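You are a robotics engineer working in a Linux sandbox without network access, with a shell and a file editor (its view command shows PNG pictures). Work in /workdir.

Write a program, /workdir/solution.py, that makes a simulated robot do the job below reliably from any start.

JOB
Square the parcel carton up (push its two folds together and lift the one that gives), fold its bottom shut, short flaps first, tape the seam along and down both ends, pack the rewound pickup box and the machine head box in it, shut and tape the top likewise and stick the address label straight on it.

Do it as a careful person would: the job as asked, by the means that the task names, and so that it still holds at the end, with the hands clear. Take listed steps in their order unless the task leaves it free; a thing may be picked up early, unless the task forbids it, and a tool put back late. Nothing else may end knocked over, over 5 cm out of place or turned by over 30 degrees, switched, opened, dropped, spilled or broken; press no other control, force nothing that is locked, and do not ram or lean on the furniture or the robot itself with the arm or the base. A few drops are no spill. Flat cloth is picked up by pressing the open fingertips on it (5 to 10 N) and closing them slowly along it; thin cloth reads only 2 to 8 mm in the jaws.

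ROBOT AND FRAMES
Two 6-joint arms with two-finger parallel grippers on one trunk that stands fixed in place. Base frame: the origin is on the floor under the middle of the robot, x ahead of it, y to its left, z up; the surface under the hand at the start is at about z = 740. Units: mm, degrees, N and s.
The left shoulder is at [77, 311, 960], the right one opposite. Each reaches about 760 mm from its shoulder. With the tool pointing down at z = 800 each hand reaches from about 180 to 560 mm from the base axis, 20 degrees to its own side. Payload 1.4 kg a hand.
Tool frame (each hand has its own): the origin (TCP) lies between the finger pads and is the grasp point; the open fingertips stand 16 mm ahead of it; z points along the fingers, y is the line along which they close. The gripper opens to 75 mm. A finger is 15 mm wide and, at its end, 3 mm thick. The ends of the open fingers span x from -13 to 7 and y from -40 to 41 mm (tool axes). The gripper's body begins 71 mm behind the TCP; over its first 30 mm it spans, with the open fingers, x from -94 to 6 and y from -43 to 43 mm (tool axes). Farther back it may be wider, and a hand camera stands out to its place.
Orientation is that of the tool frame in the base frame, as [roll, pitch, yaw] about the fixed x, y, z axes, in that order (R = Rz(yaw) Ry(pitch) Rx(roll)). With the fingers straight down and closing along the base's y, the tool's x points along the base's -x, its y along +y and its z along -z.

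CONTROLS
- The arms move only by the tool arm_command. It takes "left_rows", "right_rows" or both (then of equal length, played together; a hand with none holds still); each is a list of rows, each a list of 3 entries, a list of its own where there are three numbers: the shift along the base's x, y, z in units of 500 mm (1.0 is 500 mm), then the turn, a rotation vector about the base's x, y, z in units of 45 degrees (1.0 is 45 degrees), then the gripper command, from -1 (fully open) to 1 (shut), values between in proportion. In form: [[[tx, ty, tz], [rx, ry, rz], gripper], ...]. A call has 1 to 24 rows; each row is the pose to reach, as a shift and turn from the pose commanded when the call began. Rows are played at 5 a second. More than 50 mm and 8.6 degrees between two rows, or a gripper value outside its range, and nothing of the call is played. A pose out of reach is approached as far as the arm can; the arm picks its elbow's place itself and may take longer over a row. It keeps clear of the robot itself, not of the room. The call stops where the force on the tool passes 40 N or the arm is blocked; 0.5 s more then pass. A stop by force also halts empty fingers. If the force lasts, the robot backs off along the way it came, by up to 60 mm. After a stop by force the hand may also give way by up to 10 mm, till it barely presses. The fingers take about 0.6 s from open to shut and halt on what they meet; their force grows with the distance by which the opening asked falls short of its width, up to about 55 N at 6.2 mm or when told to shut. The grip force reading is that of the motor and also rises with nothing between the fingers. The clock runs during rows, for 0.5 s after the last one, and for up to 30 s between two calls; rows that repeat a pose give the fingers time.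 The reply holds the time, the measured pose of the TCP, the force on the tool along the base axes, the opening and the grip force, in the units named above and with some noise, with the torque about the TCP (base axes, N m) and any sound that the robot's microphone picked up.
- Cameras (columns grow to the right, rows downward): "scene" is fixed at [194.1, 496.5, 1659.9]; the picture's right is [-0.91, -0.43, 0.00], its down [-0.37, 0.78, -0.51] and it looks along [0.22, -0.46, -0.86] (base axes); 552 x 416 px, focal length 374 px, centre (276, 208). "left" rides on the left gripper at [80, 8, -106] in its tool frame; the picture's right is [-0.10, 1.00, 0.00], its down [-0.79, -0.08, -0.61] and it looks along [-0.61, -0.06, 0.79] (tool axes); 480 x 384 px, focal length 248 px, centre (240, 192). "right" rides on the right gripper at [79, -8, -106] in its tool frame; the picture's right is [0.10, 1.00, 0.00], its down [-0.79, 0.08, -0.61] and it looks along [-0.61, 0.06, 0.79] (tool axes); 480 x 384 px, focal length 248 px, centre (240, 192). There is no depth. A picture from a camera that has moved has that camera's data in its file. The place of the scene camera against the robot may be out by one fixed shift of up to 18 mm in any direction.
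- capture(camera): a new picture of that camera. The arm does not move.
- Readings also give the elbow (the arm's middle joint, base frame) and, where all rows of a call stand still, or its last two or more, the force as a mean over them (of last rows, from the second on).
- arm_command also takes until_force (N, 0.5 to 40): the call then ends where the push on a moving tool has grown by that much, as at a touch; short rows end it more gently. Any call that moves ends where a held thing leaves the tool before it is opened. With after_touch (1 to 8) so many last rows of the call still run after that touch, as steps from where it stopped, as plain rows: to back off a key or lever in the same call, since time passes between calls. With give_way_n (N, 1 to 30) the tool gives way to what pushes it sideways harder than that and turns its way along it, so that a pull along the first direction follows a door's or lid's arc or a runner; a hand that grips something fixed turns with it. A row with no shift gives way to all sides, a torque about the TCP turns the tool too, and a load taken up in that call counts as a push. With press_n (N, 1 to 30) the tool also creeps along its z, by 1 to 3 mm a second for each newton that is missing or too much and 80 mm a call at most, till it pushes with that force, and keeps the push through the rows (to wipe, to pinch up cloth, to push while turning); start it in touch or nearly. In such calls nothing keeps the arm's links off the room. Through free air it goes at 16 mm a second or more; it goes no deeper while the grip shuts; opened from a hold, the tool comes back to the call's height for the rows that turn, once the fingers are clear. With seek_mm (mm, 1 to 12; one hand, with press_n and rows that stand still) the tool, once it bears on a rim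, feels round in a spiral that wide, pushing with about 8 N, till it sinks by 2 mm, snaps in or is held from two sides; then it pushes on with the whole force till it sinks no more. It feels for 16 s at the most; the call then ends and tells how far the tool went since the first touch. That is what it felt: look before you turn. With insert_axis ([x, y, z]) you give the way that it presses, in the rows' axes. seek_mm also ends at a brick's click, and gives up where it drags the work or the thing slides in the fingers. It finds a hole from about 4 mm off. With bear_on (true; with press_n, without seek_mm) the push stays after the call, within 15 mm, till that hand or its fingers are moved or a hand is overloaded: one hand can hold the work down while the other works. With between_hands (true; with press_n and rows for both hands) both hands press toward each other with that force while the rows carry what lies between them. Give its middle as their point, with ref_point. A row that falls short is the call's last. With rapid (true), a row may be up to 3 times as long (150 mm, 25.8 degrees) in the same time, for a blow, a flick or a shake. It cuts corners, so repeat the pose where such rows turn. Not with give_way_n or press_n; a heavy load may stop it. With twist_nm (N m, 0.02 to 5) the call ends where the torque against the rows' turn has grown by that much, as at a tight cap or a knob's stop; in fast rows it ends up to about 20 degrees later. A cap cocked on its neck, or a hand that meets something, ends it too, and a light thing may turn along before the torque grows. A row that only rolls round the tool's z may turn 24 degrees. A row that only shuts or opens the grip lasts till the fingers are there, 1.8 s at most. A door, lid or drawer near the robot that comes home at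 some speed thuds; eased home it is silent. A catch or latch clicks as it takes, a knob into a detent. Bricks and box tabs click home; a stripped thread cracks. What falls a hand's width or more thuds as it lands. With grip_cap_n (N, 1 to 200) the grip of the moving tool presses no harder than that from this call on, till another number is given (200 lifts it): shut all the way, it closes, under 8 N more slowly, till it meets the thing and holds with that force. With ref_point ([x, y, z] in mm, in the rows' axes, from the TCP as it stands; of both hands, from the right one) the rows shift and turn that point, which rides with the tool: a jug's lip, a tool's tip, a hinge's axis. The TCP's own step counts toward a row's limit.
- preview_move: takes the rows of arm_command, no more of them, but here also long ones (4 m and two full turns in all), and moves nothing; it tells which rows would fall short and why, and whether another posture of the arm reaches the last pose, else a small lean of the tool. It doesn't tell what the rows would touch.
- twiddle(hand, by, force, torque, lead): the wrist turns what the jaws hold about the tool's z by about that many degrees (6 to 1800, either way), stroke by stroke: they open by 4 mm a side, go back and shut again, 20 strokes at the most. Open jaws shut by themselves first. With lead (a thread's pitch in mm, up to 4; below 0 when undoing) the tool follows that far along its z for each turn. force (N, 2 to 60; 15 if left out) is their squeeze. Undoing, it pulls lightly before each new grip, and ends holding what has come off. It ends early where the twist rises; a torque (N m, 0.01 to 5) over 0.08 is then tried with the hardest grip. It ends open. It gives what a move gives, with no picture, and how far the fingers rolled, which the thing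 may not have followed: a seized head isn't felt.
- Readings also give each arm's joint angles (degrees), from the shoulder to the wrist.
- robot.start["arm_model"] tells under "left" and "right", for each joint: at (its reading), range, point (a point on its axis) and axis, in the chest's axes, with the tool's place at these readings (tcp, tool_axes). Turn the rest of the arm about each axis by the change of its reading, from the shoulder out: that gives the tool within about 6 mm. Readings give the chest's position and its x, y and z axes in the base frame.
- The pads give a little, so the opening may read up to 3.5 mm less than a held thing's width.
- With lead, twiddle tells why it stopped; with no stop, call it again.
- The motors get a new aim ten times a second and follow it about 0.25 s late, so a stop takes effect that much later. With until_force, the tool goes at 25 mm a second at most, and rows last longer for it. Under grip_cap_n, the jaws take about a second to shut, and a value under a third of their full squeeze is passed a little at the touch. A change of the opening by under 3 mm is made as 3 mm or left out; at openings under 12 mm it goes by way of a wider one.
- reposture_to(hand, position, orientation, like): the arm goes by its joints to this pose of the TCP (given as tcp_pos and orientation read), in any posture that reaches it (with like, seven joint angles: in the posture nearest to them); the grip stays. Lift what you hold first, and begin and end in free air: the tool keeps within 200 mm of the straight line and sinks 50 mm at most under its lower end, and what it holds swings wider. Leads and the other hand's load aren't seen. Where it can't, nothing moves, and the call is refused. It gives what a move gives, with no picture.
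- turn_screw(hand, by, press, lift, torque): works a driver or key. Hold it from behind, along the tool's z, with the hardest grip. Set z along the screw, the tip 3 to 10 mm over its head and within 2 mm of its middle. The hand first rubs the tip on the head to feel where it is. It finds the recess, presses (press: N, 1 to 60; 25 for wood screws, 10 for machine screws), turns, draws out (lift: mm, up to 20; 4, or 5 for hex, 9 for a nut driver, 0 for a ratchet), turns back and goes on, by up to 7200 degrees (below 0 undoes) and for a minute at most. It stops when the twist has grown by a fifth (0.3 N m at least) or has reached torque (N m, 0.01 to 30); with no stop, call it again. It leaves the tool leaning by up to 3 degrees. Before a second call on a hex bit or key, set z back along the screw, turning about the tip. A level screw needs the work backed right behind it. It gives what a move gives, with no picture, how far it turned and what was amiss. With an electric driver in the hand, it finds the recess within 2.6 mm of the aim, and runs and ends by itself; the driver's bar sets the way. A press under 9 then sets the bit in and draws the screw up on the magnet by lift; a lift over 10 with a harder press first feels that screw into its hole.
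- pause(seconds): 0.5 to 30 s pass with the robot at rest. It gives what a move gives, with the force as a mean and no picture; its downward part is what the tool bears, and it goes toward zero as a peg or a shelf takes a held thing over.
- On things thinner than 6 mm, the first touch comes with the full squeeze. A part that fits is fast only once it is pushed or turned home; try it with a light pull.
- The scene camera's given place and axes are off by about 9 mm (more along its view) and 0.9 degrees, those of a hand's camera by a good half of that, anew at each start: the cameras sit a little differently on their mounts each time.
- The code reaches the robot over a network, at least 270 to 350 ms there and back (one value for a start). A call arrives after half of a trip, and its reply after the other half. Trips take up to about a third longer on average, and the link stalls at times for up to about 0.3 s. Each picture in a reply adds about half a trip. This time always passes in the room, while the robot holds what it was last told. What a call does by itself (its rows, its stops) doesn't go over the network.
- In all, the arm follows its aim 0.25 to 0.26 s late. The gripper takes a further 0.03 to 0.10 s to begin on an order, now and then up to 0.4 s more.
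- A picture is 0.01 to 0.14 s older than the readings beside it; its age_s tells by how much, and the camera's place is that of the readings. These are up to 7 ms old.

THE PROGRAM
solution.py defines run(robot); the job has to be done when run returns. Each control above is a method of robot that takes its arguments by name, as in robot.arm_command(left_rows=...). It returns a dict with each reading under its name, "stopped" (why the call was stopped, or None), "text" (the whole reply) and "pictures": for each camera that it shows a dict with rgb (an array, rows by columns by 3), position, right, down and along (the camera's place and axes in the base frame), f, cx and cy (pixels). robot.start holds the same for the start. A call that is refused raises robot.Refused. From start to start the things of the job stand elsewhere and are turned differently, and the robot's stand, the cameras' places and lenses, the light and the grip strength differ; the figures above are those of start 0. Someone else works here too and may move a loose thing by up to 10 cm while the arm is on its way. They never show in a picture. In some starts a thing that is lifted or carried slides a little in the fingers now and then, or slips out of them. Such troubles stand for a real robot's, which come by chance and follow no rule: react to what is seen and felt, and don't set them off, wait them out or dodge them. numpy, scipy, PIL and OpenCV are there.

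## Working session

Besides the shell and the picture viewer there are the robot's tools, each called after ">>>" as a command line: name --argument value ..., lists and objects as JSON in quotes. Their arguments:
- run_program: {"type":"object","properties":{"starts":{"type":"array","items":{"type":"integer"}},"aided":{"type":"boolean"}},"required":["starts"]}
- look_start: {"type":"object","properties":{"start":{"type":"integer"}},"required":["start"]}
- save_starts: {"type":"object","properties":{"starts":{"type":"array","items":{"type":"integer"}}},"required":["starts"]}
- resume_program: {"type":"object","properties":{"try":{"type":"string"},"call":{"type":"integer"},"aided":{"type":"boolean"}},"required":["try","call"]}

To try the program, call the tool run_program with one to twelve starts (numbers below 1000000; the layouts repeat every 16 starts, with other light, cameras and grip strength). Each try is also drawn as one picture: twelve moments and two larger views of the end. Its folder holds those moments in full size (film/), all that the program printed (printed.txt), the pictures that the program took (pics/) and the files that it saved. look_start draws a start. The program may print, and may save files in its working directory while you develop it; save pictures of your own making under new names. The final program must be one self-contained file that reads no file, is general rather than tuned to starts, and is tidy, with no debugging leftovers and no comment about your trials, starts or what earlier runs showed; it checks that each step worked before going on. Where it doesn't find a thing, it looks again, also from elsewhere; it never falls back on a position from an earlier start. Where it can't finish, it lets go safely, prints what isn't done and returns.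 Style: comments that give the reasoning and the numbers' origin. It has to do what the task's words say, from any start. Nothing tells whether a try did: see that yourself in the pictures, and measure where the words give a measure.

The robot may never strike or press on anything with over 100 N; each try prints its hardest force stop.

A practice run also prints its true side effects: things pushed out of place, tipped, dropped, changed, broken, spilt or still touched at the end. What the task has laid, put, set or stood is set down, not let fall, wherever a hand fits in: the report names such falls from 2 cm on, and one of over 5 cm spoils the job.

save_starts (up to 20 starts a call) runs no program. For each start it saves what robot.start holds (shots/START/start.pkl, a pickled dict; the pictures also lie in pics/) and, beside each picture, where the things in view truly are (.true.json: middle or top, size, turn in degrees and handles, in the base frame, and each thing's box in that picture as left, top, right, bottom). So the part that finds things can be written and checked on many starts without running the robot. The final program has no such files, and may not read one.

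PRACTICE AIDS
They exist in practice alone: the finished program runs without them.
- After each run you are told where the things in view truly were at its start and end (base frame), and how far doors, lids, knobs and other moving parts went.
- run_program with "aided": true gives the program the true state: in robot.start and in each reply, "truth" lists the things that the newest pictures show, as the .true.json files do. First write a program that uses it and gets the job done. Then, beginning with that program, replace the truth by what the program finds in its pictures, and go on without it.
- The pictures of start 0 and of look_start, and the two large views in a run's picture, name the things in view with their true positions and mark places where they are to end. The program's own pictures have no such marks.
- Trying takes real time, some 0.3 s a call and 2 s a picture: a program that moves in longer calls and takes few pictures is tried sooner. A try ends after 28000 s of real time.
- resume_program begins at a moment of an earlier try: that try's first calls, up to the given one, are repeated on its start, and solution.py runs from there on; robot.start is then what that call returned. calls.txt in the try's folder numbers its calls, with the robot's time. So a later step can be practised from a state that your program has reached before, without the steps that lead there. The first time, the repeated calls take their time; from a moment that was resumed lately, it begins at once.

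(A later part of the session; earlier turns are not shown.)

```bash
cd /workdir; tail -n 5 runs/092_start97/calls.txt | cut -c1-300; cat runs/092_start97/printed.txt | tail -5 | cut -c1-300; ls runs/092_start97/film; grep -l "broke the call" runs/*/log.txt; sed -n 1,391p eyes.py
```

```text
655 1357.9 s arm_command
656 1359.8 s arm_command
657 1361.3 s arm_command
658 1361.6 s capture
659 1362.2 s preview_move
failed in stick_label3
00_0s.png
01_227s.png
02_443s.png
03_718s.png
04_869s.png
05_993s.png
06_1054s.png
07_1137s.png
08_1254s.png
09_1305s.png
10_1339s.png
11_1365s.png
runs/092_start97/log.txt
from things import *


# ---------------------------------------------------------------- seeing

# Ranges of log(red / green), log(blue / green) and log brightness. Each is taken against
# the table's green, which cancels the light and the camera's colour cast.
COLOURS = {'table': ((-.3, .075), (-.13, .13), (-1.5, .6)),
           'card': ((.22, .66), (-.6, -.03), (-3, 1.2)),
           'orange': ((.42, 1.1), (-3, -.3), (-3, 1.2)),
           'rim': ((.27, 1.1), (-3, .03), (-3, 1.2)),
           'tape': ((.4, 1), (-3, -.55), (-3, 1.2)),
           'red': ((.68, 2), (-.25, .22), (-1.2, 1.2)),
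           'purple': ((.27, 1.3), (.17, .9), (-3, 1.2)),
           'white': ((-.1, .28), (-.02, .4), (.2, 2)),
           'black': ((.04, .3), (.06, .5), (-4, -.15)),
           'board': ((.06, .6), (-.6, .06), (-1.2, .8))}
SOFTNESS = V(.015, .02, .06)

# A convex flat piece of a thing. Faces of one patch show no edge between them.
Face = namedtuple('Face', 'corners colour patch')
Fit = namedtuple('Fit', 'values error outline inside seen score views')


def prism(pose, outline, low, high, colour, patch):
    """Top and sides of an upright prism."""
    top, foot = (pose.p + np.c_[outline, np.full(len(outline), z)] @ pose.R.T for z in (high, low))
    sides = [np.array([top[i - 1], top[i], foot[i], foot[i - 1]]) for i in range(len(top) * (high > low))]
    return [Face(corners, colour, patch) for corners in [top] + sides]


def oblong(x0, x1, y0, y1):
    return np.array([(x0, y0), (x1, y0), (x1, y1), (x0, y1)], float)


def disc(x, y, radius):
    return np.array([(x + radius * cos(a), y + radius * sin(a)) for a in range(0, 360, 24)]) * 1.0


def placed(x, y, z, yaw):
    return Pose(V(x, y, z), Rz(yaw))


def carton_faces(carton, flaps):
    # The folds take up a little of the walls.
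    shear = X, V(.983 * carton.skew, np.sqrt(1 - carton.skew ** 2), 0), Z
    panels = {}
    for (side, n), bent in zip(SIDES.items(), flaps):
        middle, along = n * HALF, cross(Z, n)
        wall, flap = (along * (abs(along) @ HALF + more) for more in (0, -4.75))
        panels[side + ' wall'] = middle + np.outer((-1, 1, 1, -1), wall) + np.outer((-1, -1, 1, 1), Z * HALF[2])
        for end, angle in (1, bent), (-1, 0):
            if end > 0 or carton.foot == ON_FLAPS:
                hinge = middle + Z * end * (HALF[2] + (CARD - 8 * abs(n[0])) * max(sin(angle), 0) / 2)
                edge = hinge + (Z * end * cos(angle) - n * sin(angle)) * (FLAP - 2 * abs(n[0]))
                panels[side + ' foot' * (end < 0)] = np.array([hinge - flap, hinge + flap, edge + flap, edge - flap])
    if carton.foot == ON_BOTTOM:
        panels['bottom'] = np.c_[oblong(-1, 1, -1, 1) * HALF[:2], np.full(4, -ON_BOTTOM)]
    axes = shear @ carton.R.T
    return [Face(carton.c + corners @ axes, 'card', name) for name, corners in panels.items()]


def lying(x, y, az, angle, foot):
    """The carton on its near wall, its side walls at this angle."""
    return Carton(V(x, y, TABLE + CARD + HALF[1] * sin(angle)), exp(heading(az) * -90) @ Rz(az), foot, cos(angle))


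def posed(carton, x, y, az, angle):
    """A carton in the same posture at another place."""
    if carton.R[2, 2] < .5:
        return lying(x, y, az, np.clip(angle, 2.2, 140), carton.foot)
    return Carton(V(x, y, TABLE + carton.foot), Rz(az), carton.foot, cos(angle))


def flat_faces(x, y, yaw, angle=2.2):
    return carton_faces(lying(x, y, yaw + 180, angle, ON_FLAPS), (0, 0, 0, 0))


def gun_faces(x, y, yaw):
    gun = placed(x, y, TABLE + 29, yaw)
    return (prism(gun, disc(-106, 60, 54.8), -25, 23, 'orange', 'roll') + prism(gun, disc(-106, 60, 37.5), 24.5, 24.5, 'red', 'hub')
            + prism(gun, oblong(-295, -175, 23.5, 45.5), -16, 14, 'red', 'handle'))


def box_faces(name, z, x, y, yaw):
    (length, width, height), top = GOODS[name], placed(x, y, z, yaw)
    outline = oblong(-1, 1, -1, 1) * (length, width) / 2
    return (prism(top, outline, -height, 0, 'purple' if 'pickup' in name else 'rim', name)
            + prism(top, outline - np.sign(outline) * 5, .3, .3, 'white', name + ' tag'))


def feeder_faces(x, y, yaw):
    label = placed(x, y, TABLE + 87, yaw)
    return (prism(label, oblong(-33, 85, -60, 60), -75, -1, 'black', 'feeder')
            + prism(label, oblong(-57, 57, -38, 38), 0, 0, 'white', 'label'))


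def board_faces(x, y, yaw):
    return prism(placed(x, y, TABLE, yaw), oblong(-160, 160, -100, 100), 0, 12, 'board', 'board')


def table_faces(edge):
    """A strip along the table's near edge."""
    return [Face(np.c_[oblong(edge, edge + 40, y, y + 100), np.full(4, TABLE)], 'table', 'table') for y in range(-600, 300, 100)]


def leaflet_faces(x, y, yaw):
    return [Face(V(x, y, TABLE + 3) + np.array([(-96, -211, 0), (-96, 211, 0), (56, 211, 262), (56, -211, 262)]) @ Rz(yaw).T, 'white', 'leaflet')]


class View:
    """A picture, and where its camera is: as told, but for a fix (mm, degrees) with a covariance, its doubt."""

    hand = None

    def __init__(self, picture, fix, doubt, green=None):
        axes = np.array([picture[axis] for axis in ('right', 'down', 'along')], float).T
        self.told, self.f = Pose(V(*picture['position']), axes), picture['f']
        self.usual, self.trust, self.doubt = fix, np.linalg.inv(doubt), doubt  # the first two stay as they were beforehand
        self.correct(fix)
        self.coarse = 2 if self.f < 300 else 1  # from near by, what the models leave out covers more pixels
        self.centre = V(picture['cx'], picture['cy']) - .5
        self.rgb = np.sqrt(picture['rgb'].astype(np.float32))
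        logs = np.log(cv2.GaussianBlur(picture['rgb'].astype(np.float32), (0, 0), .7) + 4)
        r, g, b = np.moveaxis(logs, -1, 0)
        table = (2 * g - r - b > .2) & (g > r) & (g > np.log(50))
        self.green = np.median(logs[table], 0) if green is None or table.mean() > .08 else green
        r, g, b = np.moveaxis(logs - self.green, -1, 0)
        self.tones, self.maps = np.dstack([r - g, b - g, (r + g + b) / 3]), {}
        self.open, self.glare = np.ones(r.shape, np.float32), np.float32(picture['rgb'][..., 0] > 245)

    def correct(self, fix):
        self.fix, self.camera = fix, Pose(self.told.p + fix[:3], exp(fix[3:]) @ self.told.R)

    def like(self, colour):
        """How surely each pixel has this colour, from 0 to 1."""
        if colour not in self.maps:
            low, high = np.float32(COLOURS[colour]).T
            within_ = (np.minimum(self.tones - low, high - self.tones) / np.float32(SOFTNESS)).min(-1)
            # Where red is overexposed, a colour pales.
            paled = self.tones[..., 0] > low[0] / 2 if colour in ('red', 'orange') else colour in ('rim', 'purple')
            self.maps[colour] = np.maximum((1 + np.tanh(within_ / 2)) / 2, self.glare * .7 * paled)
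        return self.maps[colour]

    def project(self, points):
        local = (points - self.camera.p) @ self.camera.R
        return self.centre + self.f * local[..., :2] / np.maximum(local[..., 2:], 5)

    def shows(self, faces):
        """Leaves out the faces that lie beside the picture or reach behind the camera."""
        pixels = [self.project(face.corners) for face in faces]
        return [face for face, at in zip(faces, pixels) if (at.max(0) > -20).all() and (at.min(0) < 2 * self.centre + 20).all()
                and ((face.corners - self.camera.p) @ self.camera.R[:, 2]).min() > 15]

    def rays(self, pixels):
        return np.concatenate([(pixels - self.centre) / self.f, np.ones_like(pixels[..., :1])], -1) @ self.camera.R.T

    def onto(self, points, z):
        """Where the lines of sight through these points meet a level."""
        rays = points - self.camera.p
        return self.camera.p + rays * (z - self.camera.p[2]) / np.minimum(rays[..., 2:], -1e-3)

    def read(self, image, pixels):
        flat = np.float32(pixels.reshape(-1, pixels.shape[-2], 2))
        return cv2.remap(image, flat, None, cv2.INTER_LINEAR).reshape(pixels.shape[:-1] + image.shape[2:])

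    def hide(self, points, margin=2):
        """Leaves out what lies behind the hull of these points."""
        points = points[(points - self.camera.p) @ self.camera.R[:, 2] > 5]
        if len(points):
            hull = cv2.convexHull(np.int32(np.clip(self.project(points), -3000, 3000)))
            cv2.fillConvexPoly(self.open, hull, 0)
            cv2.polylines(self.open, [hull], True, 0, 2 * margin)

    def hit(self, faces, pixels):
        """The number of the face that shows at each pixel, or -1."""
        rays, found, nearest = self.rays(pixels), np.full(len(pixels), -1), np.zeros(len(pixels))
        for k, face in enumerate(faces):
            corners = face.corners - self.camera.p
            following = np.roll(corners, -1, 0)
            planes = corners[:, [1, 2, 0]] * following[:, [2, 0, 1]] - corners[:, [2, 0, 1]] * following[:, [1, 2, 0]]
            normal = planes.sum(0)
            away = normal @ corners[0]
            nearness = rays @ normal / (away + 1e-9)
            shows = (nearness > nearest) & (rays @ planes.T * away > 0).all(1)
            found[shows], nearest[shows] = k, nearness[shows]
        return found

    def search(self, model, guesses, z, middle, reach):
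        """Slides each guess, whose first two values are x and y, over the picture as seen from above
        at this height. Returns them with their best x and y, the best one first."""
        step, drawings = 3, []
        for guess in guesses:
            faces = sorted(model(*middle[:2], *guess), key=lambda face: face.corners[:, 2].mean())
            drawings.append([(np.clip(self.onto(face.corners, z)[:, :2] - middle[:2], -600, 600), face.colour) for face in faces])
        every = np.vstack([corners for drawing in drawings for corners, _ in drawing])
        low, size, spare = every.min(0) - 15, np.int32((np.ptp(every, axis=0) + 30) / step), int(reach / step)
        xs, ys = (middle[i] + low[i] + step * np.arange(-spare, size[i] + spare) for i in (0, 1))
        pixels = self.project(np.dstack([*np.meshgrid(xs, ys), np.full((len(ys), len(xs)), z)]))
        colours = sorted({colour for _, colour in drawings[0]})
        seen = self.read(self.open, pixels)
        maps = cv2.merge([(self.read(self.like(colour), pixels) - .3) * seen for colour in colours])
        found = []
        for guess, drawing in zip(guesses, drawings):
            shape = np.zeros((size[1], size[0], len(colours)), np.float32)
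            for corners, colour in drawing:
                cv2.fillConvexPoly(shape, np.int32((corners - low) / step * 16), [float(colour == c) for c in colours], shift=4)
            # Round the thing its colours must end.
            rim = cv2.dilate(shape.max(-1), np.ones((7, 7))) - shape.max(-1)
            _, score, _, at = cv2.minMaxLoc(cv2.matchTemplate(maps, shape - .5 * rim[..., None], cv2.TM_CCORR))
            found.append((score, V(*middle[:2] + step * (np.array(at) - spare), *guess)))
        return [values for _, values in sorted(found, key=lambda pair: -pair[0])]

    def align(self, faces, reach=42):
        """Turns the camera so that the faces come to lie on their colours."""
        faces, step = self.shows(faces), 3
        size = np.int32(2 * self.centre / step) + 1
        pixels = np.dstack(np.meshgrid(*[(np.arange(n + 2 * reach // step) - reach // step) * float(step) for n in size]))
        hit = self.hit(faces, pixels.reshape(-1, 2)).reshape(pixels.shape[:2])
        colours, score = np.array([face.colour for face in faces] + ['']), 0
        for colour in set(colours) - {'', 'table'}:
            seen = ((self.like(colour) - .4) * self.open)[::step, ::step][:size[1], :size[0]]
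            score = score + cv2.matchTemplate(np.float32(colours[hit] == colour), np.ascontiguousarray(seen), cv2.TM_CCORR)
        if np.ndim(score):
            shifts = np.dstack(np.meshgrid(*[np.arange(n) * step - reach for n in score.shape[::-1]]))
            x, y = shifts.reshape(-1, 2)[np.argmax(score - (shifts ** 2).sum(-1) / 60)]
            self.correct(self.fix + np.r_[0, 0, 0, self.camera.R @ np.degrees(V(-y, x, 0) / self.f) * .8])

    def edges(self, faces, reach):
        """Looks across the visible edges for where they are in the picture. Returns, for points on
        them: weights on the corners, normals, offsets, sureness, whether colours part there, and patches."""
        corners = self.project(np.vstack([face.corners for face in faces]))
        counts = np.array([len(face.corners) for face in faces])
        owner, starts = np.repeat(np.arange(len(faces)), counts), np.cumsum(counts) - counts
        following = starts[owner] + (np.arange(len(owner)) + 1 - starts[owner]) % counts[owner]
        along = corners[following] - corners
        lengths = np.linalg.norm(along, axis=1) + 1e-6
        parts = np.clip(np.round(lengths / 8), 1, 24).astype(int)
        edge = np.repeat(np.arange(len(owner)), parts)
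        share = (np.arange(len(edge)) - (np.cumsum(parts) - parts)[edge] + .5) / parts[edge]
        points, tangents = corners[edge] + along[edge] * share[:, None], (along / lengths[:, None])[edge]
        normals = tangents[:, ::-1] * (1, -1)
        middles = np.add.reduceat(corners, starts) / counts[:, None]
        normals *= np.sign(((points - middles[owner[edge]]) * normals).sum(1))[:, None]
        inner, outer = self.hit(faces, np.vstack([points - normals * .2, points + normals * 1.2])).reshape(2, -1)
        colours, patches = (np.array([face[i] for face in faces] + ['']) for i in (1, 2))
        keep = ((inner == owner[edge]) & (colours[inner] != '') & (patches[inner] != patches[outer]) & (lengths[edge] > 3)
                & (self.read(self.open, points[None])[0] > .99))
        # An edge that lies on another face is left to the face in front, whose own edge it is.
        edge, share, points, tangents, normals, inner, outer = (a[keep] for a in (edge, share, points, tangents, normals, inner, outer))
        if not len(edge):
            return None
        offsets = np.arange(-reach - 3, reach + 3.1, .5)
        spread = np.minimum(lengths / parts, 8)[edge, None, None, None] * V(-.37, -.12, .12, .37)[:, None, None]
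        pixels = points[:, None, None] + normals[:, None, None] * offsets[:, None] + tangents[:, None, None] * spread

        def sides(profile, near, far):
            n = len(offsets) - 12
            return [np.mean([profile[:, 6 + sign * k:6 + sign * k + n] for k in range(near, far + 1)], 0) for sign in (-1, 1)]

        contrast = np.linalg.norm(np.subtract(*sides(self.read(self.rgb, pixels).mean(1), 1, 3)), axis=-1)
        own = np.zeros(pixels.shape[::2])
        for colour in set(colours[inner]):
            own[colours[inner] == colour] = self.read(self.like(colour), pixels[colours[inner] == colour]).mean(1)
        (inside, outside), parting = sides(own, 2, 5), colours[inner] != colours[outer]
        sure = np.where(parting[:, None], inside * (1 - .85 * outside), np.minimum(inside, outside))
        sure *= contrast / (contrast + 1.5) * np.minimum(*sides(self.read(self.open, pixels).min(1), 1, 4))
        offsets = offsets[6:-6]
        best = np.argmax(sure * np.exp(-(offsets / reach) ** 2 / 2), 1)[:, None]
        around = np.clip(best + np.arange(-3, 4), 0, len(offsets) - 1)
        peak = np.take_along_axis(contrast, around, 1) ** 4 + 1e-9
        weights = np.zeros((len(edge), len(owner)))
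        weights[np.arange(len(edge)), edge], weights[np.arange(len(edge)), following[edge]] = 1 - share, share
        offsets = (offsets[around] * peak).sum(1) / peak.sum(1)
        return weights, normals, offsets, np.take_along_axis(sure, best, 1)[:, 0], parting, patches[inner]

    def evidence(self, faces, patch):
        """How much of the faces' edges shows, less what should show; those of one patch count twice."""
        faces = self.shows(faces)
        found = faces and self.edges(faces, 2 * self.coarse)
        if not found:
            return 0
        _, _, offsets, sure, _, patches = found
        return (sure * np.exp(-(offsets / self.coarse / 2) ** 2) - .28) @ (1 + (patches == patch)) / self.coarse

    def judge(self, faces, scenery=()):
        """Of the faces' area (mm2): what has their colour, what is in sight, all of it; and a score that
        grows with each part that they explain, by its colour and by being as bright as its face."""
        faces = [face for face in faces if ((face.corners - self.camera.p) @ self.camera.R[:, 2]).min() > 15]
        if not faces:
            return np.zeros(4)
        points = np.vstack([face.corners for face in faces])
        low, high = (np.clip(end(self.project(points), 0), -200, 750) for end in (np.min, np.max))
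        step = max(1, np.sqrt(np.prod(high - low) / 6000))
        pixels = np.dstack(np.meshgrid(*[np.arange(a, b + step, step) for a, b in zip(low, high)]))
        hit = self.hit(faces + self.shows(scenery), pixels.reshape(-1, 2)).reshape(pixels.shape[:2])
        seen, bright = self.read(self.open, pixels) > .99, self.read(self.tones, pixels)[..., 2]
        likes = {colour: self.read(self.like(colour), pixels) for colour in {face.colour for face in faces}}
        right = uneven = 0
        for k, face in enumerate(faces):
            mine = seen & (hit == k)
            if mine.any():
                right += likes[face.colour][mine].sum()
                uneven += (np.minimum(abs(bright[mine] - np.median(bright[mine])), .5) * likes[face.colour][mine]).sum()
        whole = (hit >= 0) & (hit < len(faces))
        shown, size = (seen & whole).sum(), step * np.linalg.norm(points.mean(0) - self.camera.p) / self.f
        return V(right, shown, whole.sum(), 2 * right - shown - 1.5 * uneven) * size ** 2


def fit(views, model, start, spread, usual=None, scenery=(), reaches=(7, 5, 4, 3, 2, 2), trust=1):
    """Moves a model's values, and the cameras, till the edges lie on those in the pictures. The values
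    may stray from the usual ones by about their spread. The scenery stays where it is."""
    def corners(faces):
        return np.vstack([face.corners for face in faces])

    values, usual, n = np.array(start, float), np.array(start if usual is None else usual, float), len(start)
    # The card's thickness and a picture's blur widen every outline alike: that is a camera's seventh value.
    prior = block_diag(*np.power(spread, -2.0), *[block_diag(view.trust, (.3 * view.coarse) ** -2) for view in views])
    outline, error = 0, np.array(spread, float)
    for reach in reaches:
        own, rows = model(*values), []
        nudged = [model(*values + e * .2) for e in np.eye(n)]
        for k, view in enumerate(views):
            shown = {id(face) for face in view.shows(own)}
            mine, rest = [i for i, face in enumerate(own) if id(face) in shown], view.shows(scenery)
            faces = [own[i] for i in mine] + rest
            found = view.edges(faces, reach * view.coarse) if faces else None
            if found is None:
                continue
            weights, normals, offsets, sure, parting, _ = found
            points, now = corners(faces), view.project(corners(faces))
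            moved = ([corners([other[i] for i in mine] + rest) for other in nudged] + [points - e * .2 for e in np.eye(3)]
                     + [view.camera.p + (points - view.camera.p) @ exp(e * .2) for e in np.eye(3)])
            J = np.zeros((len(offsets), len(prior)))
            J[:, np.r_[:n, n + 7 * k:n + 7 * k + 7]] = np.c_[
                np.array([((weights @ (view.project(P) - now)) * normals).sum(1) * 5 for P in moved]).T, parting]
            counts = parting & (weights[:, :sum(len(own[i].corners) for i in mine)].sum(1) > .5)
            rows.append((J / view.coarse, offsets / view.coarse, sure, counts))
        if not rows:
            break
        J, offsets, sure, counts = (np.concatenate(column) for column in zip(*rows))
        back, change = np.concatenate([usual - values, *[np.r_[view.usual - view.fix, 0] for view in views]]), 0 * prior[0]
        for scale in np.geomspace(reach, reach / 4, 5):
            weight = trust * sure ** 2 / (1 + ((offsets - J @ change) / scale) ** 2) ** 2
            doubt = np.linalg.inv(J.T * weight @ J + prior)
            change = doubt @ (J.T * weight @ offsets + prior @ back)
        values += change[:n]
        for view, k in zip(views, range(n, len(change), 7)):
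            view.correct(view.fix + change[k:k + 6])
            view.doubt = doubt[k:k + 6, k:k + 6]
        outline = ((sure > .2) & (abs(offsets - J @ change) < 1.2))[counts].sum() / max(counts.sum(), 8)
        error = np.sqrt(np.diag(doubt))[:n]
    right, shown, whole, score = np.sum([view.judge(model(*values), scenery) for view in views], 0)
    return Fit(values, error, outline, right / max(shown, 1), shown / max(whole, 1), score, views)


def seek(views, model, guesses, z, middle, reach, spread, scenery=()):
    """The best fit of a thing that lies within reach of a point, from where each view suggests it."""
    found = []
    for view in views:
        first = view.search(model, guesses, z, middle, reach)[0]
        for start in view.search(model, guesses, z, first, 30)[:3 if len(views) < 2 else 2]:
            trial = [copy.copy(other) for other in views]
            for other in trial:
                if other.coarse > 1:
                    other.align([*model(*start), *scenery])
            found.append(fit(trial, model, start, spread, None, scenery, (11, 7, 5, 4, 3, 2, 2)))
    return max(found, key=merit)


def merit(found):
    return found.score * (1 + found.outline * np.sign(found.score))


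def corners_of(box):
    return box.c + np.array(grid(*[(-.5, .5)] * 3)) * box.size @ box.R.T


def hide_arm(view, hand, p, R, opening, own=False):
    """The hand's own camera sees between its fingers, and nothing of the arm."""
    points = hand_points(hand, opening)[0]
    fingers = points[points[:, 2] > -71]
    for part in *(fingers[fingers[:, 1] * side >= 0] for side in (-1, 1)), np.array(grid((-94, 12), (-60, 60), (-66, -100))):
        view.hide(p + part @ R.T, 12 if own else 5)
    if not own:
        for box in arm_boxes(hand, p, R, opening)[4:6]:
            view.hide(corners_of(box), 5)
        links = ik(hand, p, R)[2]
        ball = np.array([v for v in grid(*[(-1, 0, 1)] * 3) if any(v)])
        for a, b in (BASE[hand], links[0]), (links[0], links[3]), (links[3], links[4]), (links[4], links[5]):
            view.hide(np.vstack([end + 48 * ball / np.linalg.norm(ball, axis=1)[:, None] for end in (a, b)]), 3)
```

```bash
cd /workdir; for s in 96 98 101; do f=runs/092_start$s/log.txt; echo "#### $s"; n=$(grep -n "== pack" $f | head -1 | cut -d: -f1); sed -n "$n,\$p" $f | awk '/TROUBLE/{c++} c<3{print}' | grep -v parking | sed -e 's/bB=90 fB=90 //; s/real [0-9]* //' | cut -c1-165; done
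```

```text
#### 96
== pack machine2 call 334 t706 | fT=4 lB=90 lW=90 rB=90 in[384 -153 748] y-49 t90
   plan left best_place (573, 223, 787, -10, 15, 0, -25, 0, 0) 20
   see #339 machine head box 2v [598 202 6] err[-2 7 -0] o0.78 i0.67 s0.49
#342 t725 box taken l:e[-3 0 -8]F[-0 0 2]o50 r:e[-1 -1 -1]F[0 0 1]o75 
#345 t730 box down l:e[2 -0 7]F[1 -0 -2]o50 
#349 t736 box put l:e[-1 -1 -3]F[-0 0 1]o75 
   see #351 machine head box 2v [576 222 -10] err[-1 7 -1] o0.85 i0.69 s0.47
== pack machine2 call 351 t736 | fT=4 lB=90 lW=90 rB=90 in[384 -153 748] y-49 t90
   plan left packing (45, 0, 28, 0, 180, -20) 4
   plan left ease (0,) 20
   see #357 machine head box 2v [575 223 -9] err[-2 8 -0] o0.87 i0.69 s0.35
#360 t750 box taken l:e[-1 -1 -8]F[-2 1 3]o50 r:e[1 1 1]F[0 -0 -0]o75 
   see #364 carton 2v [381 -149 133 90 -2 -0 2 -1] err[-3 4 2 -0 -2 0 1 -5] o0.53 i0.95 s0.05 e4
   see #364 carton 2v [400 -131 131 89 0 0 0 0] err[15 22 0 -1] o0.81 i0.93 s0.05
  TROUBLE the left hand finds no free way @ pack:958 put_box:897 go:74
== regroup2 call 364 t758 | fT=4 lB=90 lW=90 rB=90 in[384 -153 748] y-49 t90
#373 t792 box down l:e[4 -1 7]F[2 -1 -2]o50 r:e[0 -0 0]F[-0 0 -0]o75 
#377 t798 box put l:e[-0 -1 -5]F[-2 0 2]o75 
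   see #382 carton 1v [382 -146 131 90 -1 -0 1 3] err[31 37 -0 -0 -1 -0 0 -1] o0.92 i0.98 s1.00
== pack machine2 call 382 t805 | fT=4 lB=90 lW=90 rB=90 in[384 -153 748] y-49 t90
   plan left packing (45, 0, 28, 0, 180, -20) 4
   plan left ease (0,) 20
   see #388 machine head box 2v [580 223 -9] err[-2 9 0] o0.77 i0.75 s0.43
#391 t819 box taken l:e[-0 0 -5]F[-2 1 2]o50 r:e[-1 -0 0]F[0 0 -0]o75 
   see #395 carton 2v [382 -149 133 90 -2 -0 1 -1] err[-2 5 2 -0 -2 -0 0 -5] o0.41 i0.91 s0.05 e5
   see #395 carton 2v [400 -131 131 89 0 0 0 0] err[16 22 0 -1] o0.80 i0.93 s0.05
  TROUBLE the left hand finds no free way @ pack:958 put_box:897 go:74
== regroup2 call 395 t827 | fT=4 lB=90 lW=90 rB=90 in[384 -153 748] y-49 t90
#404 t860 box down l:e[3 -0 6]F[2 -0 -2]o50 r:e[-1 -0 0]F[0 0 -0]o75 
#408 t866 box put l:e[-0 2 -3]F[-1 0 1]o75 
   see #413 carton 1v [382 -146 131 90 -1 -0 1 3] err[31 37 -0 -0 -1 -0 0 -0] o0.90 i0.98 s1.00
== pack machine2 call 413 t873 | fT=4 lB=90 lW=90 rB=90 in[384 -153 748] y-49 t90
   plan left packing (45, 0, 28, 0, 180, -20) 4
   plan left ease (0,) 20
   see #419 machine head box 2v [581 223 -9] err[-2 7 0] o0.84 i0.74 s0.40
#422 t887 box taken l:e[-2 -1 -4]F[-1 0 1]o50 r:e[-1 -0 -0]F[0 0 -0]o75 
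   see #426 carton 2v [382 -149 133 90 -2 -0 1 -1] err[-2 5 2 -0 -2 -0 0 -5] o0.41 i0.91 s0.05 e5
   see #426 carton 2v [400 -131 131 89 0 0 0 0] err[16 22 0 -1] o0.80 i0.93 s0.05
#### 98
== pack machine2 call 340 t703 | lB=90 lW=89 rB=90 in[353 -168 748] y-53 t90
   plan left best_place (305, 95, 775, 57, -15, 0, 0, 0, 0) 15
   see #346 machine head box 2v [533 67 86] err[-4 1 -0] o0.82 i0.85 s0.77
#349 t724 box taken l:e[-1 1 -6]F[0 0 1]o49 r:e[0 -2 0]F[0 0 -0]o75 
#353 t735 box down l:e[1 -0 21]F[-0 -6 -14]o49 
  TROUBLE the machine head box does not go down @ pack:948 bring_near:1000 put_box:903
== regroup2 call 354 t736 | lB=90 lW=89 rB=90 in[353 -168 748] y-53 t90
#363 t753 box down l:e[2 -1 20]F[2 -3 -6]o49 r:e[-0 1 -0]F[-0 0 0]o75 
  TROUBLE the machine head box does not go down @ regroup:1149 let_go_safely:1144 put_box:903
== regroup2 call 364 t754 | lB=90 lW=89 rB=90 in[353 -168 748] y-53 t90
#372 t765 box down l:e[1 -0 21]F[2 -3 -6]o49 r:e[33 -12 2]F[0 0 0]o75 
#### 101
== pack machine2 call 327 t693 | fT=4 lB=90 lW=90 rB=90 in[355 -131 748] y-51 t90
   plan left best_place (508, 209, 787, 78, 15, 0, 0, 180, 0) 20
   see #332 machine head box 2v [534 187 162] err[2 6 -0] o0.91 i0.78 s0.52
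#335 t711 box taken l:e[-4 0 -7]F[-0 -0 2]o50 r:e[0 1 0]F[-0 0 -0]o75 
#338 t718 box down l:e[1 -2 6]F[0 -0 -2]o50 
#342 t723 box put l:e[-2 -0 -3]F[0 0 1]o75 
   see #344 machine head box 2v [513 210 78] err[2 5 -1] o0.79 i0.52 s0.50
== pack machine2 call 344 t723 | fT=4 lB=90 lW=90 rB=90 in[355 -131 748] y-51 t90
   plan left packing (38, 0, 22, 180, 0, 4) -2
   plan left ease (0,) 20
   see #353 machine head box 2v [513 211 79] err[2 6 -0] o0.76 i0.68 s0.45
#356 t738 box taken l:e[-3 -1 -3]F[0 0 1]o50 r:e[0 1 1]F[0 0 -1]o75 
   see #360 carton 2v [377 -148 129 91 -2 2 1 4] err[21 -17 -0 0 -1 0 0 -0] o0.77 i0.98 s0.02 e14
   see #360 carton 2v [372 -143 128 91 -4 2 1 16] err[17 -11 -1 0 -3 0 -0 12] o0.90 i0.97 s0.03 e10
#363 t757 box down l:e[1 -2 9]F[1 -1 -2]o50 
#367 t764 box put l:e[-1 3 -0]F[-1 1 -0]o60 
   see #373 carton 1v [379 -132 130 91 -3 -1 3 26] err[0 6 0 0 -1 0 2 25] o0.82 i0.96 s1.00
== pack rewound2 call 373 t774 | lB=90 lW=90 rB=90 in[379 -137 748] y-50 t90
   plan left best_place (505, 97, 792, -159, 15, 0, 0, 180, 0) 20
   see #378 rewound pickup box 2v [506 101 162] err[2 6 0] o0.81 i0.69 s0.53
#381 t792 box taken l:e[-3 1 -5]F[-0 0 2]o52 r:e[0 1 1]F[0 0 -1]o75 
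#384 t797 box down l:e[1 -1 6]F[0 -0 -2]o52 
#388 t803 box put l:e[-2 0 -3]F[-0 0 1]o75 
   see #390 rewound pickup box 2v [506 97 -160] err[1 5 -0] o0.78 i0.72 s0.51
== pack rewound2 call 390 t803 | lB=90 lW=90 rB=90 in[379 -137 748] y-50 t90
   plan left packing (45, 0, 28, 180, 0, 8) 3
   plan left ease (0,) 20
   see #396 rewound pickup box 2v [507 96 -160] err[2 4 0] o0.65 i0.65 s0.42
#399 t816 box taken l:e[-1 0 -3]F[-1 -0 1]o52 r:e[0 1 1]F[0 0 -1]o75 
   see #402 carton 2v [379 -131 129 91 -3 -1 3 26] err[-0 6 -1 0 -1 0 2 25] o0.67 i0.98 s0.05 e7
#405 t830 box down l:e[7 -11 41]F[4 -7 -10]o52 
  TROUBLE the rewound pickup box does not go down @ pack:958 put_box:903
== regroup2 call 406 t834 | lB=90 lW=90 rB=90 in[379 -137 748] y-50 t90
#415 t850 box down l:e[2 -2 5]F[1 0 -2]o52 r:e[1 -0 -0]F[-0 0 0]o75 
#419 t856 box put l:e[-3 1 -3]F[-0 -0 1]o75 
   see #424 carton 1v [381 -131 130 90 -3 -1 2 2] err[1 7 0 -0 -2 0 1 1] o0.76 i0.96 s1.00
== pack rewound2 call 424 t864 | lB=90 lW=90 rB=90 in[379 -137 748] y-50 t90
   plan left packing (45, 0, 28, 180, 0, 8) 4
   plan left ease (0,) 20
   see #430 rewound pickup box 2v [509 95 -161] err[2 5 0] o0.66 i0.68 s0.43
#433 t879 box taken l:e[-1 -2 -4]F[-1 0 1]o52 r:e[0 -0 -0]F[0 0 0]o75 
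   see #436 carton 2v [411 -171 128 90 -3 -1 -0 -1] err[32 -34 -2 -0 -2 0 -1 -2] o0.66 i0.94 s0.05 e9
   see #436 carton 2v [427 -191 127 90 -20 -1 -1 32] err[47 -53 -3 -0 -19 0 -2 31] o0.72 i0.96 s0.02 e8
#439 t896 box down l:e[19 -19 73]F[3 -7 -11]o52 
  TROUBLE the rewound pickup box does not go down @ pack:958 put_box:903
== regroup2 call 440 t899 | lB=90 lW=90 rB=90 in[379 -137 748] y-50 t90
#449 t917 box down l:e[2 -2 7]F[1 0 -2]o52 r:e[-0 -1 1]F[0 0 -1]o75 
#453 t923 box put l:e[-2 1 -3]F[-0 0 1]o75 
   see #459 carton 1v [411 -162 127 90 -3 -1 2 6] err[1 7 0 -1 -1 -0 1 4] o0.72 i0.96 s1.00
== bring_to_spot2 call 459 t932 | lB=90 lW=90 rB=90 in[409 -168 748] y-53 t90
   plan right dragging ('near', 0, -1) 26
   see #463 carton 2v [407 -163 127 90 -2 -1 3 -1] err[-2 6 0 -1 -0 -0 2 -2] o0.70 i0.97 s0.43
#466 t945 dragged l:e[1 -0 -1]F[-0 -0 1]o75 r:e[0 -2 1]F[0 0 -1]o3 
   see #473 carton 1v [363 -123 125 91 -3 -2 2 6] err[1 7 0 0 -2 -0 1 5] o0.77 i0.95 s0.99
== pack rewound2 call 473 t952 | lB=90 lW=90 rB=90 in[362 -129 748] y-55 t90
   plan left packing (38, 0, 22, 180, 0, 8) 4
   plan left ease (0,) 20
   see #487 rewound pickup box 2v [510 91 -162] err[1 4 -1] o0.74 i0.64 s0.45
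#490 t971 box taken l:e[-1 1 -4]F[-0 -0 1]o52 r:e[-1 0 -0]F[-0 0 0]o75 
   see #493 carton 2v [362 -123 125 91 -3 -2 2 4] err[-0 6 0 0 -2 -0 1 3] o1.00 i0.98 s0.05 e4
#496 t985 box down l:e[8 -8 42]F[3 -7 -11]o52 
```

```bash
cd /workdir; for s in 102 104 105 111; do f=runs/092_start$s/log.txt; echo "#### $s"; n=$(grep -n "== pack" $f | head -1 | cut -d: -f1); sed -n "$n,\$p" $f | awk '/TROUBLE/{c++} /== (flare|fold|stand)/{k++} c<3&&k<2{print}' | grep -v -E "parking|plan left ease|plan right ease|box put" | sed -e 's/bB=90 fB=90 //; s/real [0-9]* //; s/machine head box/M/; s/rewound pickup box/P/; s/ r:e.*o75 $//; s/lB=90 lW=90 rB=90 //' | cut -c1-150; done
```

```text
#### 102
== pack machine2 call 314 t651 | fT=4 lB=90 lW=89 rB=90 in[350 -117 748] y-51 t90
   plan left packing (38, 0, 22, 0, 180, -20) 6
   see #320 M 2v [429 205 6] err[0 -1 -0] o0.60 i0.62 s0.49
#323 t666 box taken l:e[-2 0 -2]F[0 -0 0]o50
   see #327 carton 2v [370 -133 128 90 -6 -1 -5 3] err[20 -16 -1 -0 -6 -1 -6 -1] o0.17 i0.97 s0.11
   see #327 carton 2v [387 -88 129 90 0 -0 0 -0] err[36 29 -0 -1] o0.83 i0.96 s0.10
  TROUBLE the left hand finds no free way @ pack:958 put_box:897 go:74
== regroup2 call 327 t676 | fT=4 lB=90 lW=89 rB=90 in[350 -117 748] y-51 t90
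#336 t715 box down l:e[-0 0 4]F[3 -0 -4]o50
   see #345 carton 1v [348 -119 129 90 0 -1 2 3] err[32 26 -0 -0 0 -1 1 -1] o0.96 i0.98 s1.00
== pack machine2 call 345 t728 | fT=4 lB=90 lW=89 rB=90 in[350 -117 748] y-51 t90
   plan left packing (38, 0, 22, 0, 180, -20) 5
   see #351 M 2v [430 204 5] err[-0 -2 0] o0.63 i0.61 s0.47
#354 t745 box taken l:e[-1 1 -2]F[-1 -0 1]o50
   see #358 carton 2v [370 -133 128 90 -5 -1 -4 3] err[20 -16 -1 -0 -5 -1 -6 -1] o0.18 i0.97 s0.11
   see #358 carton 2v [387 -88 129 90 0 -0 0 -0] err[36 29 -0 -1] o0.83 i0.95 s0.10
  TROUBLE the left hand finds no free way @ pack:958 put_box:897 go:74
== regroup2 call 358 t754 | fT=4 lB=90 lW=89 rB=90 in[350 -117 748] y-51 t90
#367 t792 box down l:e[3 -1 5]F[2 -0 -3]o50
   see #376 carton 1v [348 -119 129 90 0 -1 2 3] err[32 26 -0 -0 0 -1 1 -1] o0.96 i0.98 s1.00
== pack machine2 call 376 t805 | fT=4 lB=90 lW=89 rB=90 in[350 -117 748] y-51 t90
   plan left packing (38, 0, 22, 0, 180, -20) 5
   see #382 M 2v [432 200 5] err[0 -3 1] o0.65 i0.62 s0.48
#385 t820 box taken l:e[-3 1 -5]F[-2 -0 3]o50
   see #389 carton 2v [370 -134 128 90 -5 -1 -1 3] err[20 -16 -1 -0 -5 -1 -2 -1] o0.11 i0.97 s0.11
   see #389 carton 2v [387 -88 129 90 0 -0 0 -0] err[36 29 -0 -1] o0.83 i0.96 s0.10
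#### 104
== pack machine2 call 395 t826 | in[436 -130 748] y-43 t90
   plan right best_place (454, 112, 775, 18, 50, 0, 0, 0, 0) 7
  TROUBLE the right hand finds no free way @ pack:948 bring_near:999 take_box:884 go:74
== regroup2 call 397 t831 | in[436 -130 748] y-43 t90
   see #408 carton 1v [444 -129 137 90 1 -1 2 -0] err[8 1 -0 -0 1 -1 1 -2] o0.82 i0.98 s1.00
== pack machine2 call 408 t858 | in[436 -130 748] y-43 t90
   plan right best_place (454, 112, 775, 18, 50, 0, 0, 0, 0) 7
   see #414 M 2v [647 52 27] err[12 2 -1] o0.80 i0.87 s0.46
#417 t882 box taken l:e[-1 -1 -0]F[0 0 0]o75 r:e[-1 -2 -10]F[-2 -1 2]o50 
  #418 ! stopped in row 4 (right hand): the held thing left the tool; the commanded pose is now the measured one
  TROUBLE stopped in row 4 (right hand): the held thing left the tool; the commanded pose is now the measured one @ pack:948 bring_near:1000 put_box:8
== regroup2 call 420 t888 | in[436 -130 748] y-43 t90
   see #432 M 1v [637 51 26] err[10 0 0] o1.00 i0.91 s1.00
   see #437 carton 1v [444 -129 137 90 1 -1 2 -0] err[8 1 -0 -0 1 -1 1 -2] o0.82 i0.98 s1.00
== pack machine2 call 437 t912 | in[436 -130 748] y-43 t90
   plan left best_place (454, 112, 775, 18, 50, 0, 0, 0, 0) 5
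   see #443 M 2v [638 51 26] err[11 0 0] o0.81 i0.88 s0.47
#446 t932 box taken l:e[-3 -1 -8]F[0 -0 1]o50
#450 t948 box down l:e[1 2 3]F[1 -0 -2]o50 
   see #456 M 2v [458 114 18] err[12 -0 -0] o0.73 i0.83 s0.48
== pack machine2 call 456 t954 | in[436 -130 748] y-43 t90
   plan right packing (30, 0, 15, 0, 180, -20) 11
   see #464 M 2v [457 115 18] err[11 1 -0] o0.88 i0.73 s0.49
#467 t980 box taken l:e[2 0 -2]F[-0 -0 2]o75 r:e[-3 -2 -9]F[-1 -1 2]o52 
   see #470 carton 2v [443 -128 137 90 2 0 3 0] err[7 2 0 0 1 0 2 -1] o0.68 i0.95 s0.07 e3
#473 t993 box down r:e[0 1 3]F[1 0 -2]o52 
   see #482 carton 1v [444 -129 137 90 1 -1 1 -0] err[8 1 -0 -0] o0.77 i0.96 s1.00
== pack rewound2 call 482 t1008 | in[436 -130 748] y-43 t90
   plan left best_place (454, 112, 780, 18, 40, 0, 0, 0, 0) 20
   see #488 P 2v [606 133 27] err[12 3 -1] o0.69 i0.71 s0.48
#491 t1026 box taken l:e[-2 -2 -2]F[-0 -0 0]o52
#494 t1034 box down l:e[2 -0 7]F[2 0 -4]o52 
   see #500 P 2v [456 112 18] err[12 1 0] o0.70 i0.70 s0.50
== pack rewound2 call 500 t1040 | in[436 -130 748] y-43 t90
   plan right packing (30, 0, 15, 0, 180, 8) 6
   see #508 P 2v [455 113 18] err[11 2 0] o0.81 i0.69 s0.49
#511 t1065 box taken l:e[3 0 -3]F[-0 -0 2]o75 r:e[0 2 2]F[-0 -0 -0]o55 
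  #512 ! stopped in row 1 (right hand): the held thing left the tool; the commanded pose is now the measured one
#### 105
== pack machine2 call 317 t675 | in[433 -133 748] y-44 t90
   plan right packing (38, 0, 22, 180, 0, -20) 3
   see #325 M 2v [454 121 165] err[-1 3 -0] o0.64 i0.61 s0.44
#328 t699 box taken l:e[1 -0 -0]F[-0 -0 0]o75 r:e[-2 -3 -11]F[-1 -0 2]o53 
   see #331 carton 2v [439 -129 140 90 18 -1 -5 2] err[6 4 4 0 17 -1 -6 1] o0.29 i0.94 s0.04 e6
   see #331 carton 2v [429 -129 137 90 90 90 90 90] err[-5 4 1 -0 89 90 89 89] o0.37 i0.93 s0.09 e4
#334 t715 box down r:e[1 -0 3]F[1 0 -2]o53 
   see #343 carton 1v [431 -130 136 90 18 -1 0 1] err[-3 3 0 -0 17 -0 -1 0] o0.82 i0.96 s1.00
== pack rewound2 call 343 t730 | in[433 -133 748] y-44 t90
   plan left best_place (454, 170, 792, 63, 0, 0, 0, 180, 0) 20
   see #348 P 2v [479 207 164] err[0 2 -1] o0.83 i0.77 s0.65
#351 t746 box taken l:e[-1 1 -4]F[0 -0 1]o52
#354 t752 box down l:e[1 1 6]F[1 0 -3]o52 
   see #360 P 2v [460 178 64] err[1 6 -0] o0.55 i0.52 s0.54
   see #360 P 2v [460 178 64] err[1 6 -0] o0.55 i0.52 s0.54
== pack rewound2 call 360 t758 | in[433 -133 748] y-44 t90
   plan right packing (45, 0, 28, 0, 180, 4) 3
   see #367 P 2v [459 178 63] err[-0 6 -1] o0.69 i0.76 s0.54
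#370 t784 box taken l:e[2 1 -1]F[-0 -0 1]o75 r:e[1 -2 -10]F[-1 -2 2]o52 
   see #374 carton 2v [440 -129 139 90 18 -1 0 3] err[7 4 3 0 17 -0 -1 2] o0.45 i0.98 s0.05 e3
   see #374 carton 2v [433 -134 172 90 -8 -4 4 20] err[0 -1 36 -0 -9 -4 3 19] o0.57 i0.84 s0.07 e12
  #376 ! stops so far: 1, the hardest at 43 N stopped in row 12 (right hand): the force on the tool passed its limit at 43 N (the readings are from af
  TROUBLE stopped in row 12 (right hand): the force on the tool passed its limit at 43 N (the readings are from after th @ pack:958 put_box:898
== regroup2 call 378 t804 | in[433 -133 748] y-44 t90
  #379 ! stops so far: 1, the hardest at 43 N
  #380 ! stops so far: 1, the hardest at 43 N
  #381 ! stops so far: 1, the hardest at 43 N
  #382 ! stops so far: 1, the hardest at 43 N
  #383 ! stops so far: 1, the hardest at 43 N
  #384 ! stops so far: 1, the hardest at 43 N
  #385 ! stops so far: 1, the hardest at 43 N
  #386 ! stops so far: 1, the hardest at 43 N
  #387 ! stops so far: 1, the hardest at 43 N
#387 t822 box down l:e[-0 -1 0]F[-0 0 -0]o75 r:e[2 1 8]F[1 1 -2]o52 
  #388 ! stops so far: 1, the hardest at 43 N
  #389 ! stops so far: 1, the hardest at 43 N
  #390 ! stops so far: 1, the hardest at 43 N
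  #391 ! stops so far: 1, the hardest at 43 N
  #393 ! stops so far: 1, the hardest at 43 N
  #395 ! stops so far: 1, the hardest at 43 N
  #396 ! stops so far: 1, the hardest at 43 N
   see #397 carton 1v [440 -121 137 90 18 0 -8 9] err[6 11 -0 -1 17 0 -8 9] o0.62 i0.97 s1.00
== pack rewound2 call 397 t841 | in[434 -131 748] y-43 t90
   plan right packing (45, 0, 28, 0, 180, 4) 5
  #400 ! stops so far: 1, the hardest at 43 N
  #401 ! stops so far: 1, the hardest at 43 N
  #402 ! stops so far: 1, the hardest at 43 N
   see #404 P 2v [461 179 62] err[-2 6 -0] o0.87 i0.76 s0.51
  #405 ! stops so far: 1, the hardest at 43 N
  #406 ! stops so far: 1, the hardest at 43 N
  #407 ! stops so far: 1, the hardest at 43 N
#407 t860 box taken l:e[-1 1 -0]F[0 0 0]o75 r:e[0 -1 -5]F[-1 -1 1]o55 
  #408 ! stops so far: 1, the hardest at 43 N
  #409 ! stops so far: 1, the hardest at 43 N
   see #411 carton 2v [440 -120 136 89 18 0 -6 9] err[5 11 -1 -1 17 0 -7 10] o0.41 i0.97 s0.05
   see #411 carton 2v [440 -121 137 89 18 76 -9 9] err[6 10 -0 -1 17 76 -10 9] o0.14 i0.97 s0.07 e5
  #412 ! stops so far: 1, the hardest at 43 N
  #413 ! stops so far: 1, the hardest at 43 N
  #414 ! stops so far: 1, the hardest at 43 N
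#414 t878 box down r:e[13 -0 29]F[3 -1 -10]o54 
  #415 ! stops so far: 1, the hardest at 43 N
  TROUBLE the P does not go down @ pack:958 put_box:903
== regroup2 call 415 t882 | in[434 -131 748] y-43 t90
  #416 ! stops so far: 1, the hardest at 43 N
  #417 ! stops so far: 1, the hardest at 43 N
  #418 ! stops so far: 1, the hardest at 43 N
  #419 ! stops so far: 1, the hardest at 43 N
  #420 ! stops so far: 1, the hardest at 43 N
  #421 ! stops so far: 1, the hardest at 43 N
  #422 ! stops so far: 1, the hardest at 43 N
  #423 ! stops so far: 1, the hardest at 43 N
  #424 ! stops so far: 1, the hardest at 43 N
#424 t899 box down l:e[-0 0 -0]F[-0 -0 0]o75 r:e[2 3 11]F[1 1 -2]o54 
  #425 ! stops so far: 1, the hardest at 43 N
  #426 ! stops so far: 1, the hardest at 43 N
  #427 ! stops so far: 1, the hardest at 43 N
  #428 ! stops so far: 1, the hardest at 43 N
  #430 ! stops so far: 1, the hardest at 43 N
  #432 ! stops so far: 1, the hardest at 43 N
  #433 ! stops so far: 1, the hardest at 43 N
   see #434 carton 1v [431 -129 137 90 18 -0 -0 -0] err[-3 2 -0 0 17 -0 -1 -0] o0.82 i0.95 s1.00
== pack rewound2 call 434 t918 | in[434 -131 748] y-43 t90
   plan right packing (45, 0, 28, 0, 180, 4) 3
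  #437 ! stops so far: 1, the hardest at 43 N
  #438 ! stops so far: 1, the hardest at 43 N
  #439 ! stops so far: 1, the hardest at 43 N
   see #441 P 2v [459 184 61] err[-5 9 1] o0.79 i0.76 s0.53
  #442 ! stops so far: 1, the hardest at 43 N
  #443 ! stops so far: 1, the hardest at 43 N
  #444 ! stops so far: 1, the hardest at 43 N
#444 t936 box taken l:e[-0 -1 1]F[0 0 -1]o75 r:e[0 -2 -6]F[-1 -1 1]o55 
  #445 ! stops so far: 1, the hardest at 43 N
  #446 ! stops so far: 1, the hardest at 43 N
   see #448 carton 2v [442 -127 139 91 18 -0 -0 2] err[7 4 2 1 17 -0 -1 3] o0.36 i0.97 s0.05 e3
   see #448 carton 2v [442 -127 139 91 18 -0 -8 3] err[8 4 2 1 17 -0 -8 3] o0.33 i0.97 s0.05 e3
  #449 ! stops so far: 1, the hardest at 43 N
  #450 ! stops so far: 1, the hardest at 43 N
  #451 ! stops so far: 1, the hardest at 43 N
#451 t953 box down r:e[0 2 3]F[1 -1 -1]o55 
  #452 ! stops so far: 1, the hardest at 43 N
  #453 ! stops so far: 1, the hardest at 43 N
  #454 ! stops so far: 1, the hardest at 43 N
  #455 ! stops so far: 1, the hardest at 43 N
  #457 ! stops so far: 1, the hardest at 43 N
  #459 ! stops so far: 1, the hardest at 43 N
   see #460 carton 1v [433 -127 135 93 17 -1 -4 5] err[2 8 -3 3 16 -1 -4 5] o0.52 i0.93 s1.00
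   plan right viewing (80, 380, 60) 30
  #462 ! stops so far: 1, the hardest at 43 N
  #463 ! stops so far: 1, the hardest at 43 N
   see #464 carton 2v [428 -132 137 90 4 -1 1 -1] err[-3 2 -1 -0 3 -0 1 -1] o0.86 i0.94 s0.83
== flare far2 call 464 t975 | in[431 -134 748] y-42 t90
   plan left flaring (75, -45, 1) 8
  #466 ! stops so far: 1, the hardest at 43 N
   see #468 carton 2v [426 -127 138 90 3 -4 3 1] err[-5 7 0 -1 2 -4 3 2] o0.86 i0.97 s0.60
  #469 ! stops so far: 1, the hardest at 43 N
  #470 ! stops so far: 1, the hardest at 43 N
  #471 ! stops so far: 1, the hardest at 43 N
#471 t992 flared l:e[-4 0 -2]F[-2 -1 -6]o2 r:e[-1 -0 0]F[0 -0 -0]o0 
  #472 ! stops so far: 1, the hardest at 43 N
  #473 ! stops so far: 1, the hardest at 43 N
  #474 ! stops so far: 1, the hardest at 43 N
  #475 ! stops so far: 1, the hardest at 43 N
  #477 ! stops so far: 1, the hardest at 43 N
  #479 ! stops so far: 1, the hardest at 43 N
   see #480 carton 1v [429 -132 138 90 2 -0 3 -10] err[-3 3 -0 -0 1 -0 3 -1] o0.79 i0.91 s1.00
#### 111
== pack machine2 call 335 t718 | fT=3 in[384 -125 748] y-49 t90
   plan left best_place (404, 182, 775, -85, 0, 0, 0, 0, -12) 17
   see #341 M 2v [600 172 80] err[-4 -3 -0] o0.90 i0.77 s0.51
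#344 t738 box taken l:e[-4 -0 -10]F[-1 1 3]o52
  #345 ! stopped in row 4 (left hand): the held thing left the tool; the commanded pose is now the measured one
  TROUBLE stopped in row 4 (left hand): the held thing left the tool; the commanded pose is now the measured one @ pack:948 bring_near:1000 put_box:89
== regroup2 call 347 t742 | fT=3 in[384 -125 748] y-49 t90
   see #359 M 1v [602 174 79] err[-3 -1 1] o0.91 i0.91 s1.00
   see #364 carton 1v [378 -126 131 90 22 -2 1 2] err[-6 -1 0 -0 22 -2 0 -1] o0.85 i0.98 s1.00
== pack machine2 call 364 t764 | fT=3 in[384 -125 748] y-49 t90
   plan left best_place (404, 182, 775, -85, 0, 0, 0, 0, -12) 18
   see #370 M 2v [601 172 79] err[-4 -3 1] o0.92 i0.80 s0.52
#373 t784 box taken l:e[-5 1 -10]F[-0 1 2]o52
#377 t795 box down l:e[1 -1 11]F[1 1 -6]o51 
   see #383 M 2v [406 180 -85] err[-5 -5 0] o0.78 i0.63 s0.51
== pack machine2 call 383 t802 | fT=3 in[384 -125 748] y-49 t90
   plan left packing (45, 0, 28, 0, 180, -20) 3
   see #389 M 2v [406 180 -85] err[-5 -5 0] o0.64 i0.71 s0.70
#392 t817 box taken l:e[-2 -1 -4]F[-1 1 2]o50
   see #396 carton 2v [385 -120 131 90 22 -1 -1 2] err[0 6 0 0 22 -1 -2 -1] o0.23 i0.99 s0.13
   see #396 carton 2v [379 -125 131 90 90 90 90 90] err[-6 -0 0 -0 90 90 89 87] o0.76 i0.98 s0.17
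#399 t839 box down l:e[0 0 3]F[1 -0 -1]o50 
   see #409 carton 1v [381 -126 132 90 90 90 90 90] err[-3 -2 -0 0 nan 0 nan -0] o0.58 i0.86 s1.00
== swing2 call 409 t856 | in[384 -124 748] y-48 t90
   plan right swinging (0, 30, -90) 45
   see #414 carton 2v [379 -127 132 89 90 90 90 90] err[-5 -2 0 -1 0 0 -0 -0] o0.73 i0.92 s0.58
   see #422 carton 1v [428 -70 100 90 90 90 90 90] err[-1 -1 0 0 0 0 -0 -0] o0.33 i0.86 s1.00
   plan right viewing (70, 380, 300) 27
   see #428 carton 2v [428 -70 100 90 90 90 90 90] err[-1 -1 -0 0 nan 0 nan -0] o0.27 i0.87 s0.90
   plan left viewing (70, 380, 300) 30
   see #435 carton 3v [424 -71 100 90 90 90 90 90] err[-5 -1 0 1 0 0 -0 -0] o0.77 i0.88 s0.92
== roll_over2 call 435 t909 | in[429 -69 748] y-80 t90
   plan left rolling (-20, -90) 60
   plan right rolling (-20, 90) 32
   see #443 carton 3v [424 -74 100 92 90 90 90 90] err[-5 -4 0 2 0 0 -0 -0] o0.63 i0.94 s0.88
#444 t933 squeezed l:e[3 -8 12]F[1 -5 -0]o75
#446 t936 lifted l:e[2 -25 30]F[-1 1 0]o75 r:e[-12 23 18]F[-0 1 -0]o75 | in[425 -62 748] y-83 t90
#447 t939 carried l:e[6 -25 36]F[0 0 0]o75
#449 t944 laid l:e[1 -27 30]F[0 -0 -0]o75 r:e[-14 27 17]F[0 1 -1]o75 | in[425 -62 748] y-83 t90
   see #455 carton 1v [456 -9 96 90 -0 0 0 -0] err[88 9 -0 -1] o0.45 i0.79 s1.00
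   plan right viewing (80, 380, 60) 22
   see #459 carton 2v [439 -12 96 90 -0 -0 -0 0] err[72 7 -0 -0] o0.42 i0.83 s0.85
   plan left viewing (70, 380, 300) 29
   see #466 carton 3v [439 -10 96 90 -0 -0 -0 -0] err[71 8 -0 -1] o0.47 i0.84 s0.88
== stand_up2 call 466 t981 | in[412 -13 748] y-84 t90
   plan right stand (0, -15, -1, 20, 8) 24
  TROUBLE the right hand finds no free way @ stand_up:297 go:74
== regroup2 call 467 t981 | in[412 -13 748] y-84 t90
   see #478 carton 1v [456 -7 96 91 0 -0 -0 -0] err[88 11 -0 0] o0.56 i0.79 s1.00
```

```bash
cd /workdir; export OMP_NUM_THREADS=1; ls runs/092_start98/film runs/092_start98/rec | tail -22 | tr '\n' ' '; python - <<'E'
import cv2,glob,numpy as np
f=sorted(glob.glob('runs/092_start98/film/*.png'))[-1]
a=cv2.imread('runs/092_start98/film.png'); print(a.shape); cv2.imwrite('v/a.png',a[600:])
E
```

```text
0233.pkl 0236.pkl 0244.pkl 0250.pkl 0278.pkl 0279.pkl 0285.pkl 0289.pkl 0290.pkl 0298.pkl 0304.pkl 0305.pkl 0306.pkl 0309.pkl 0312.pkl 0318.pkl 0322.pkl 0323.pkl 0327.pkl 0340.pkl 0345.pkl 0346.pkl (1000, 1280, 3)
```

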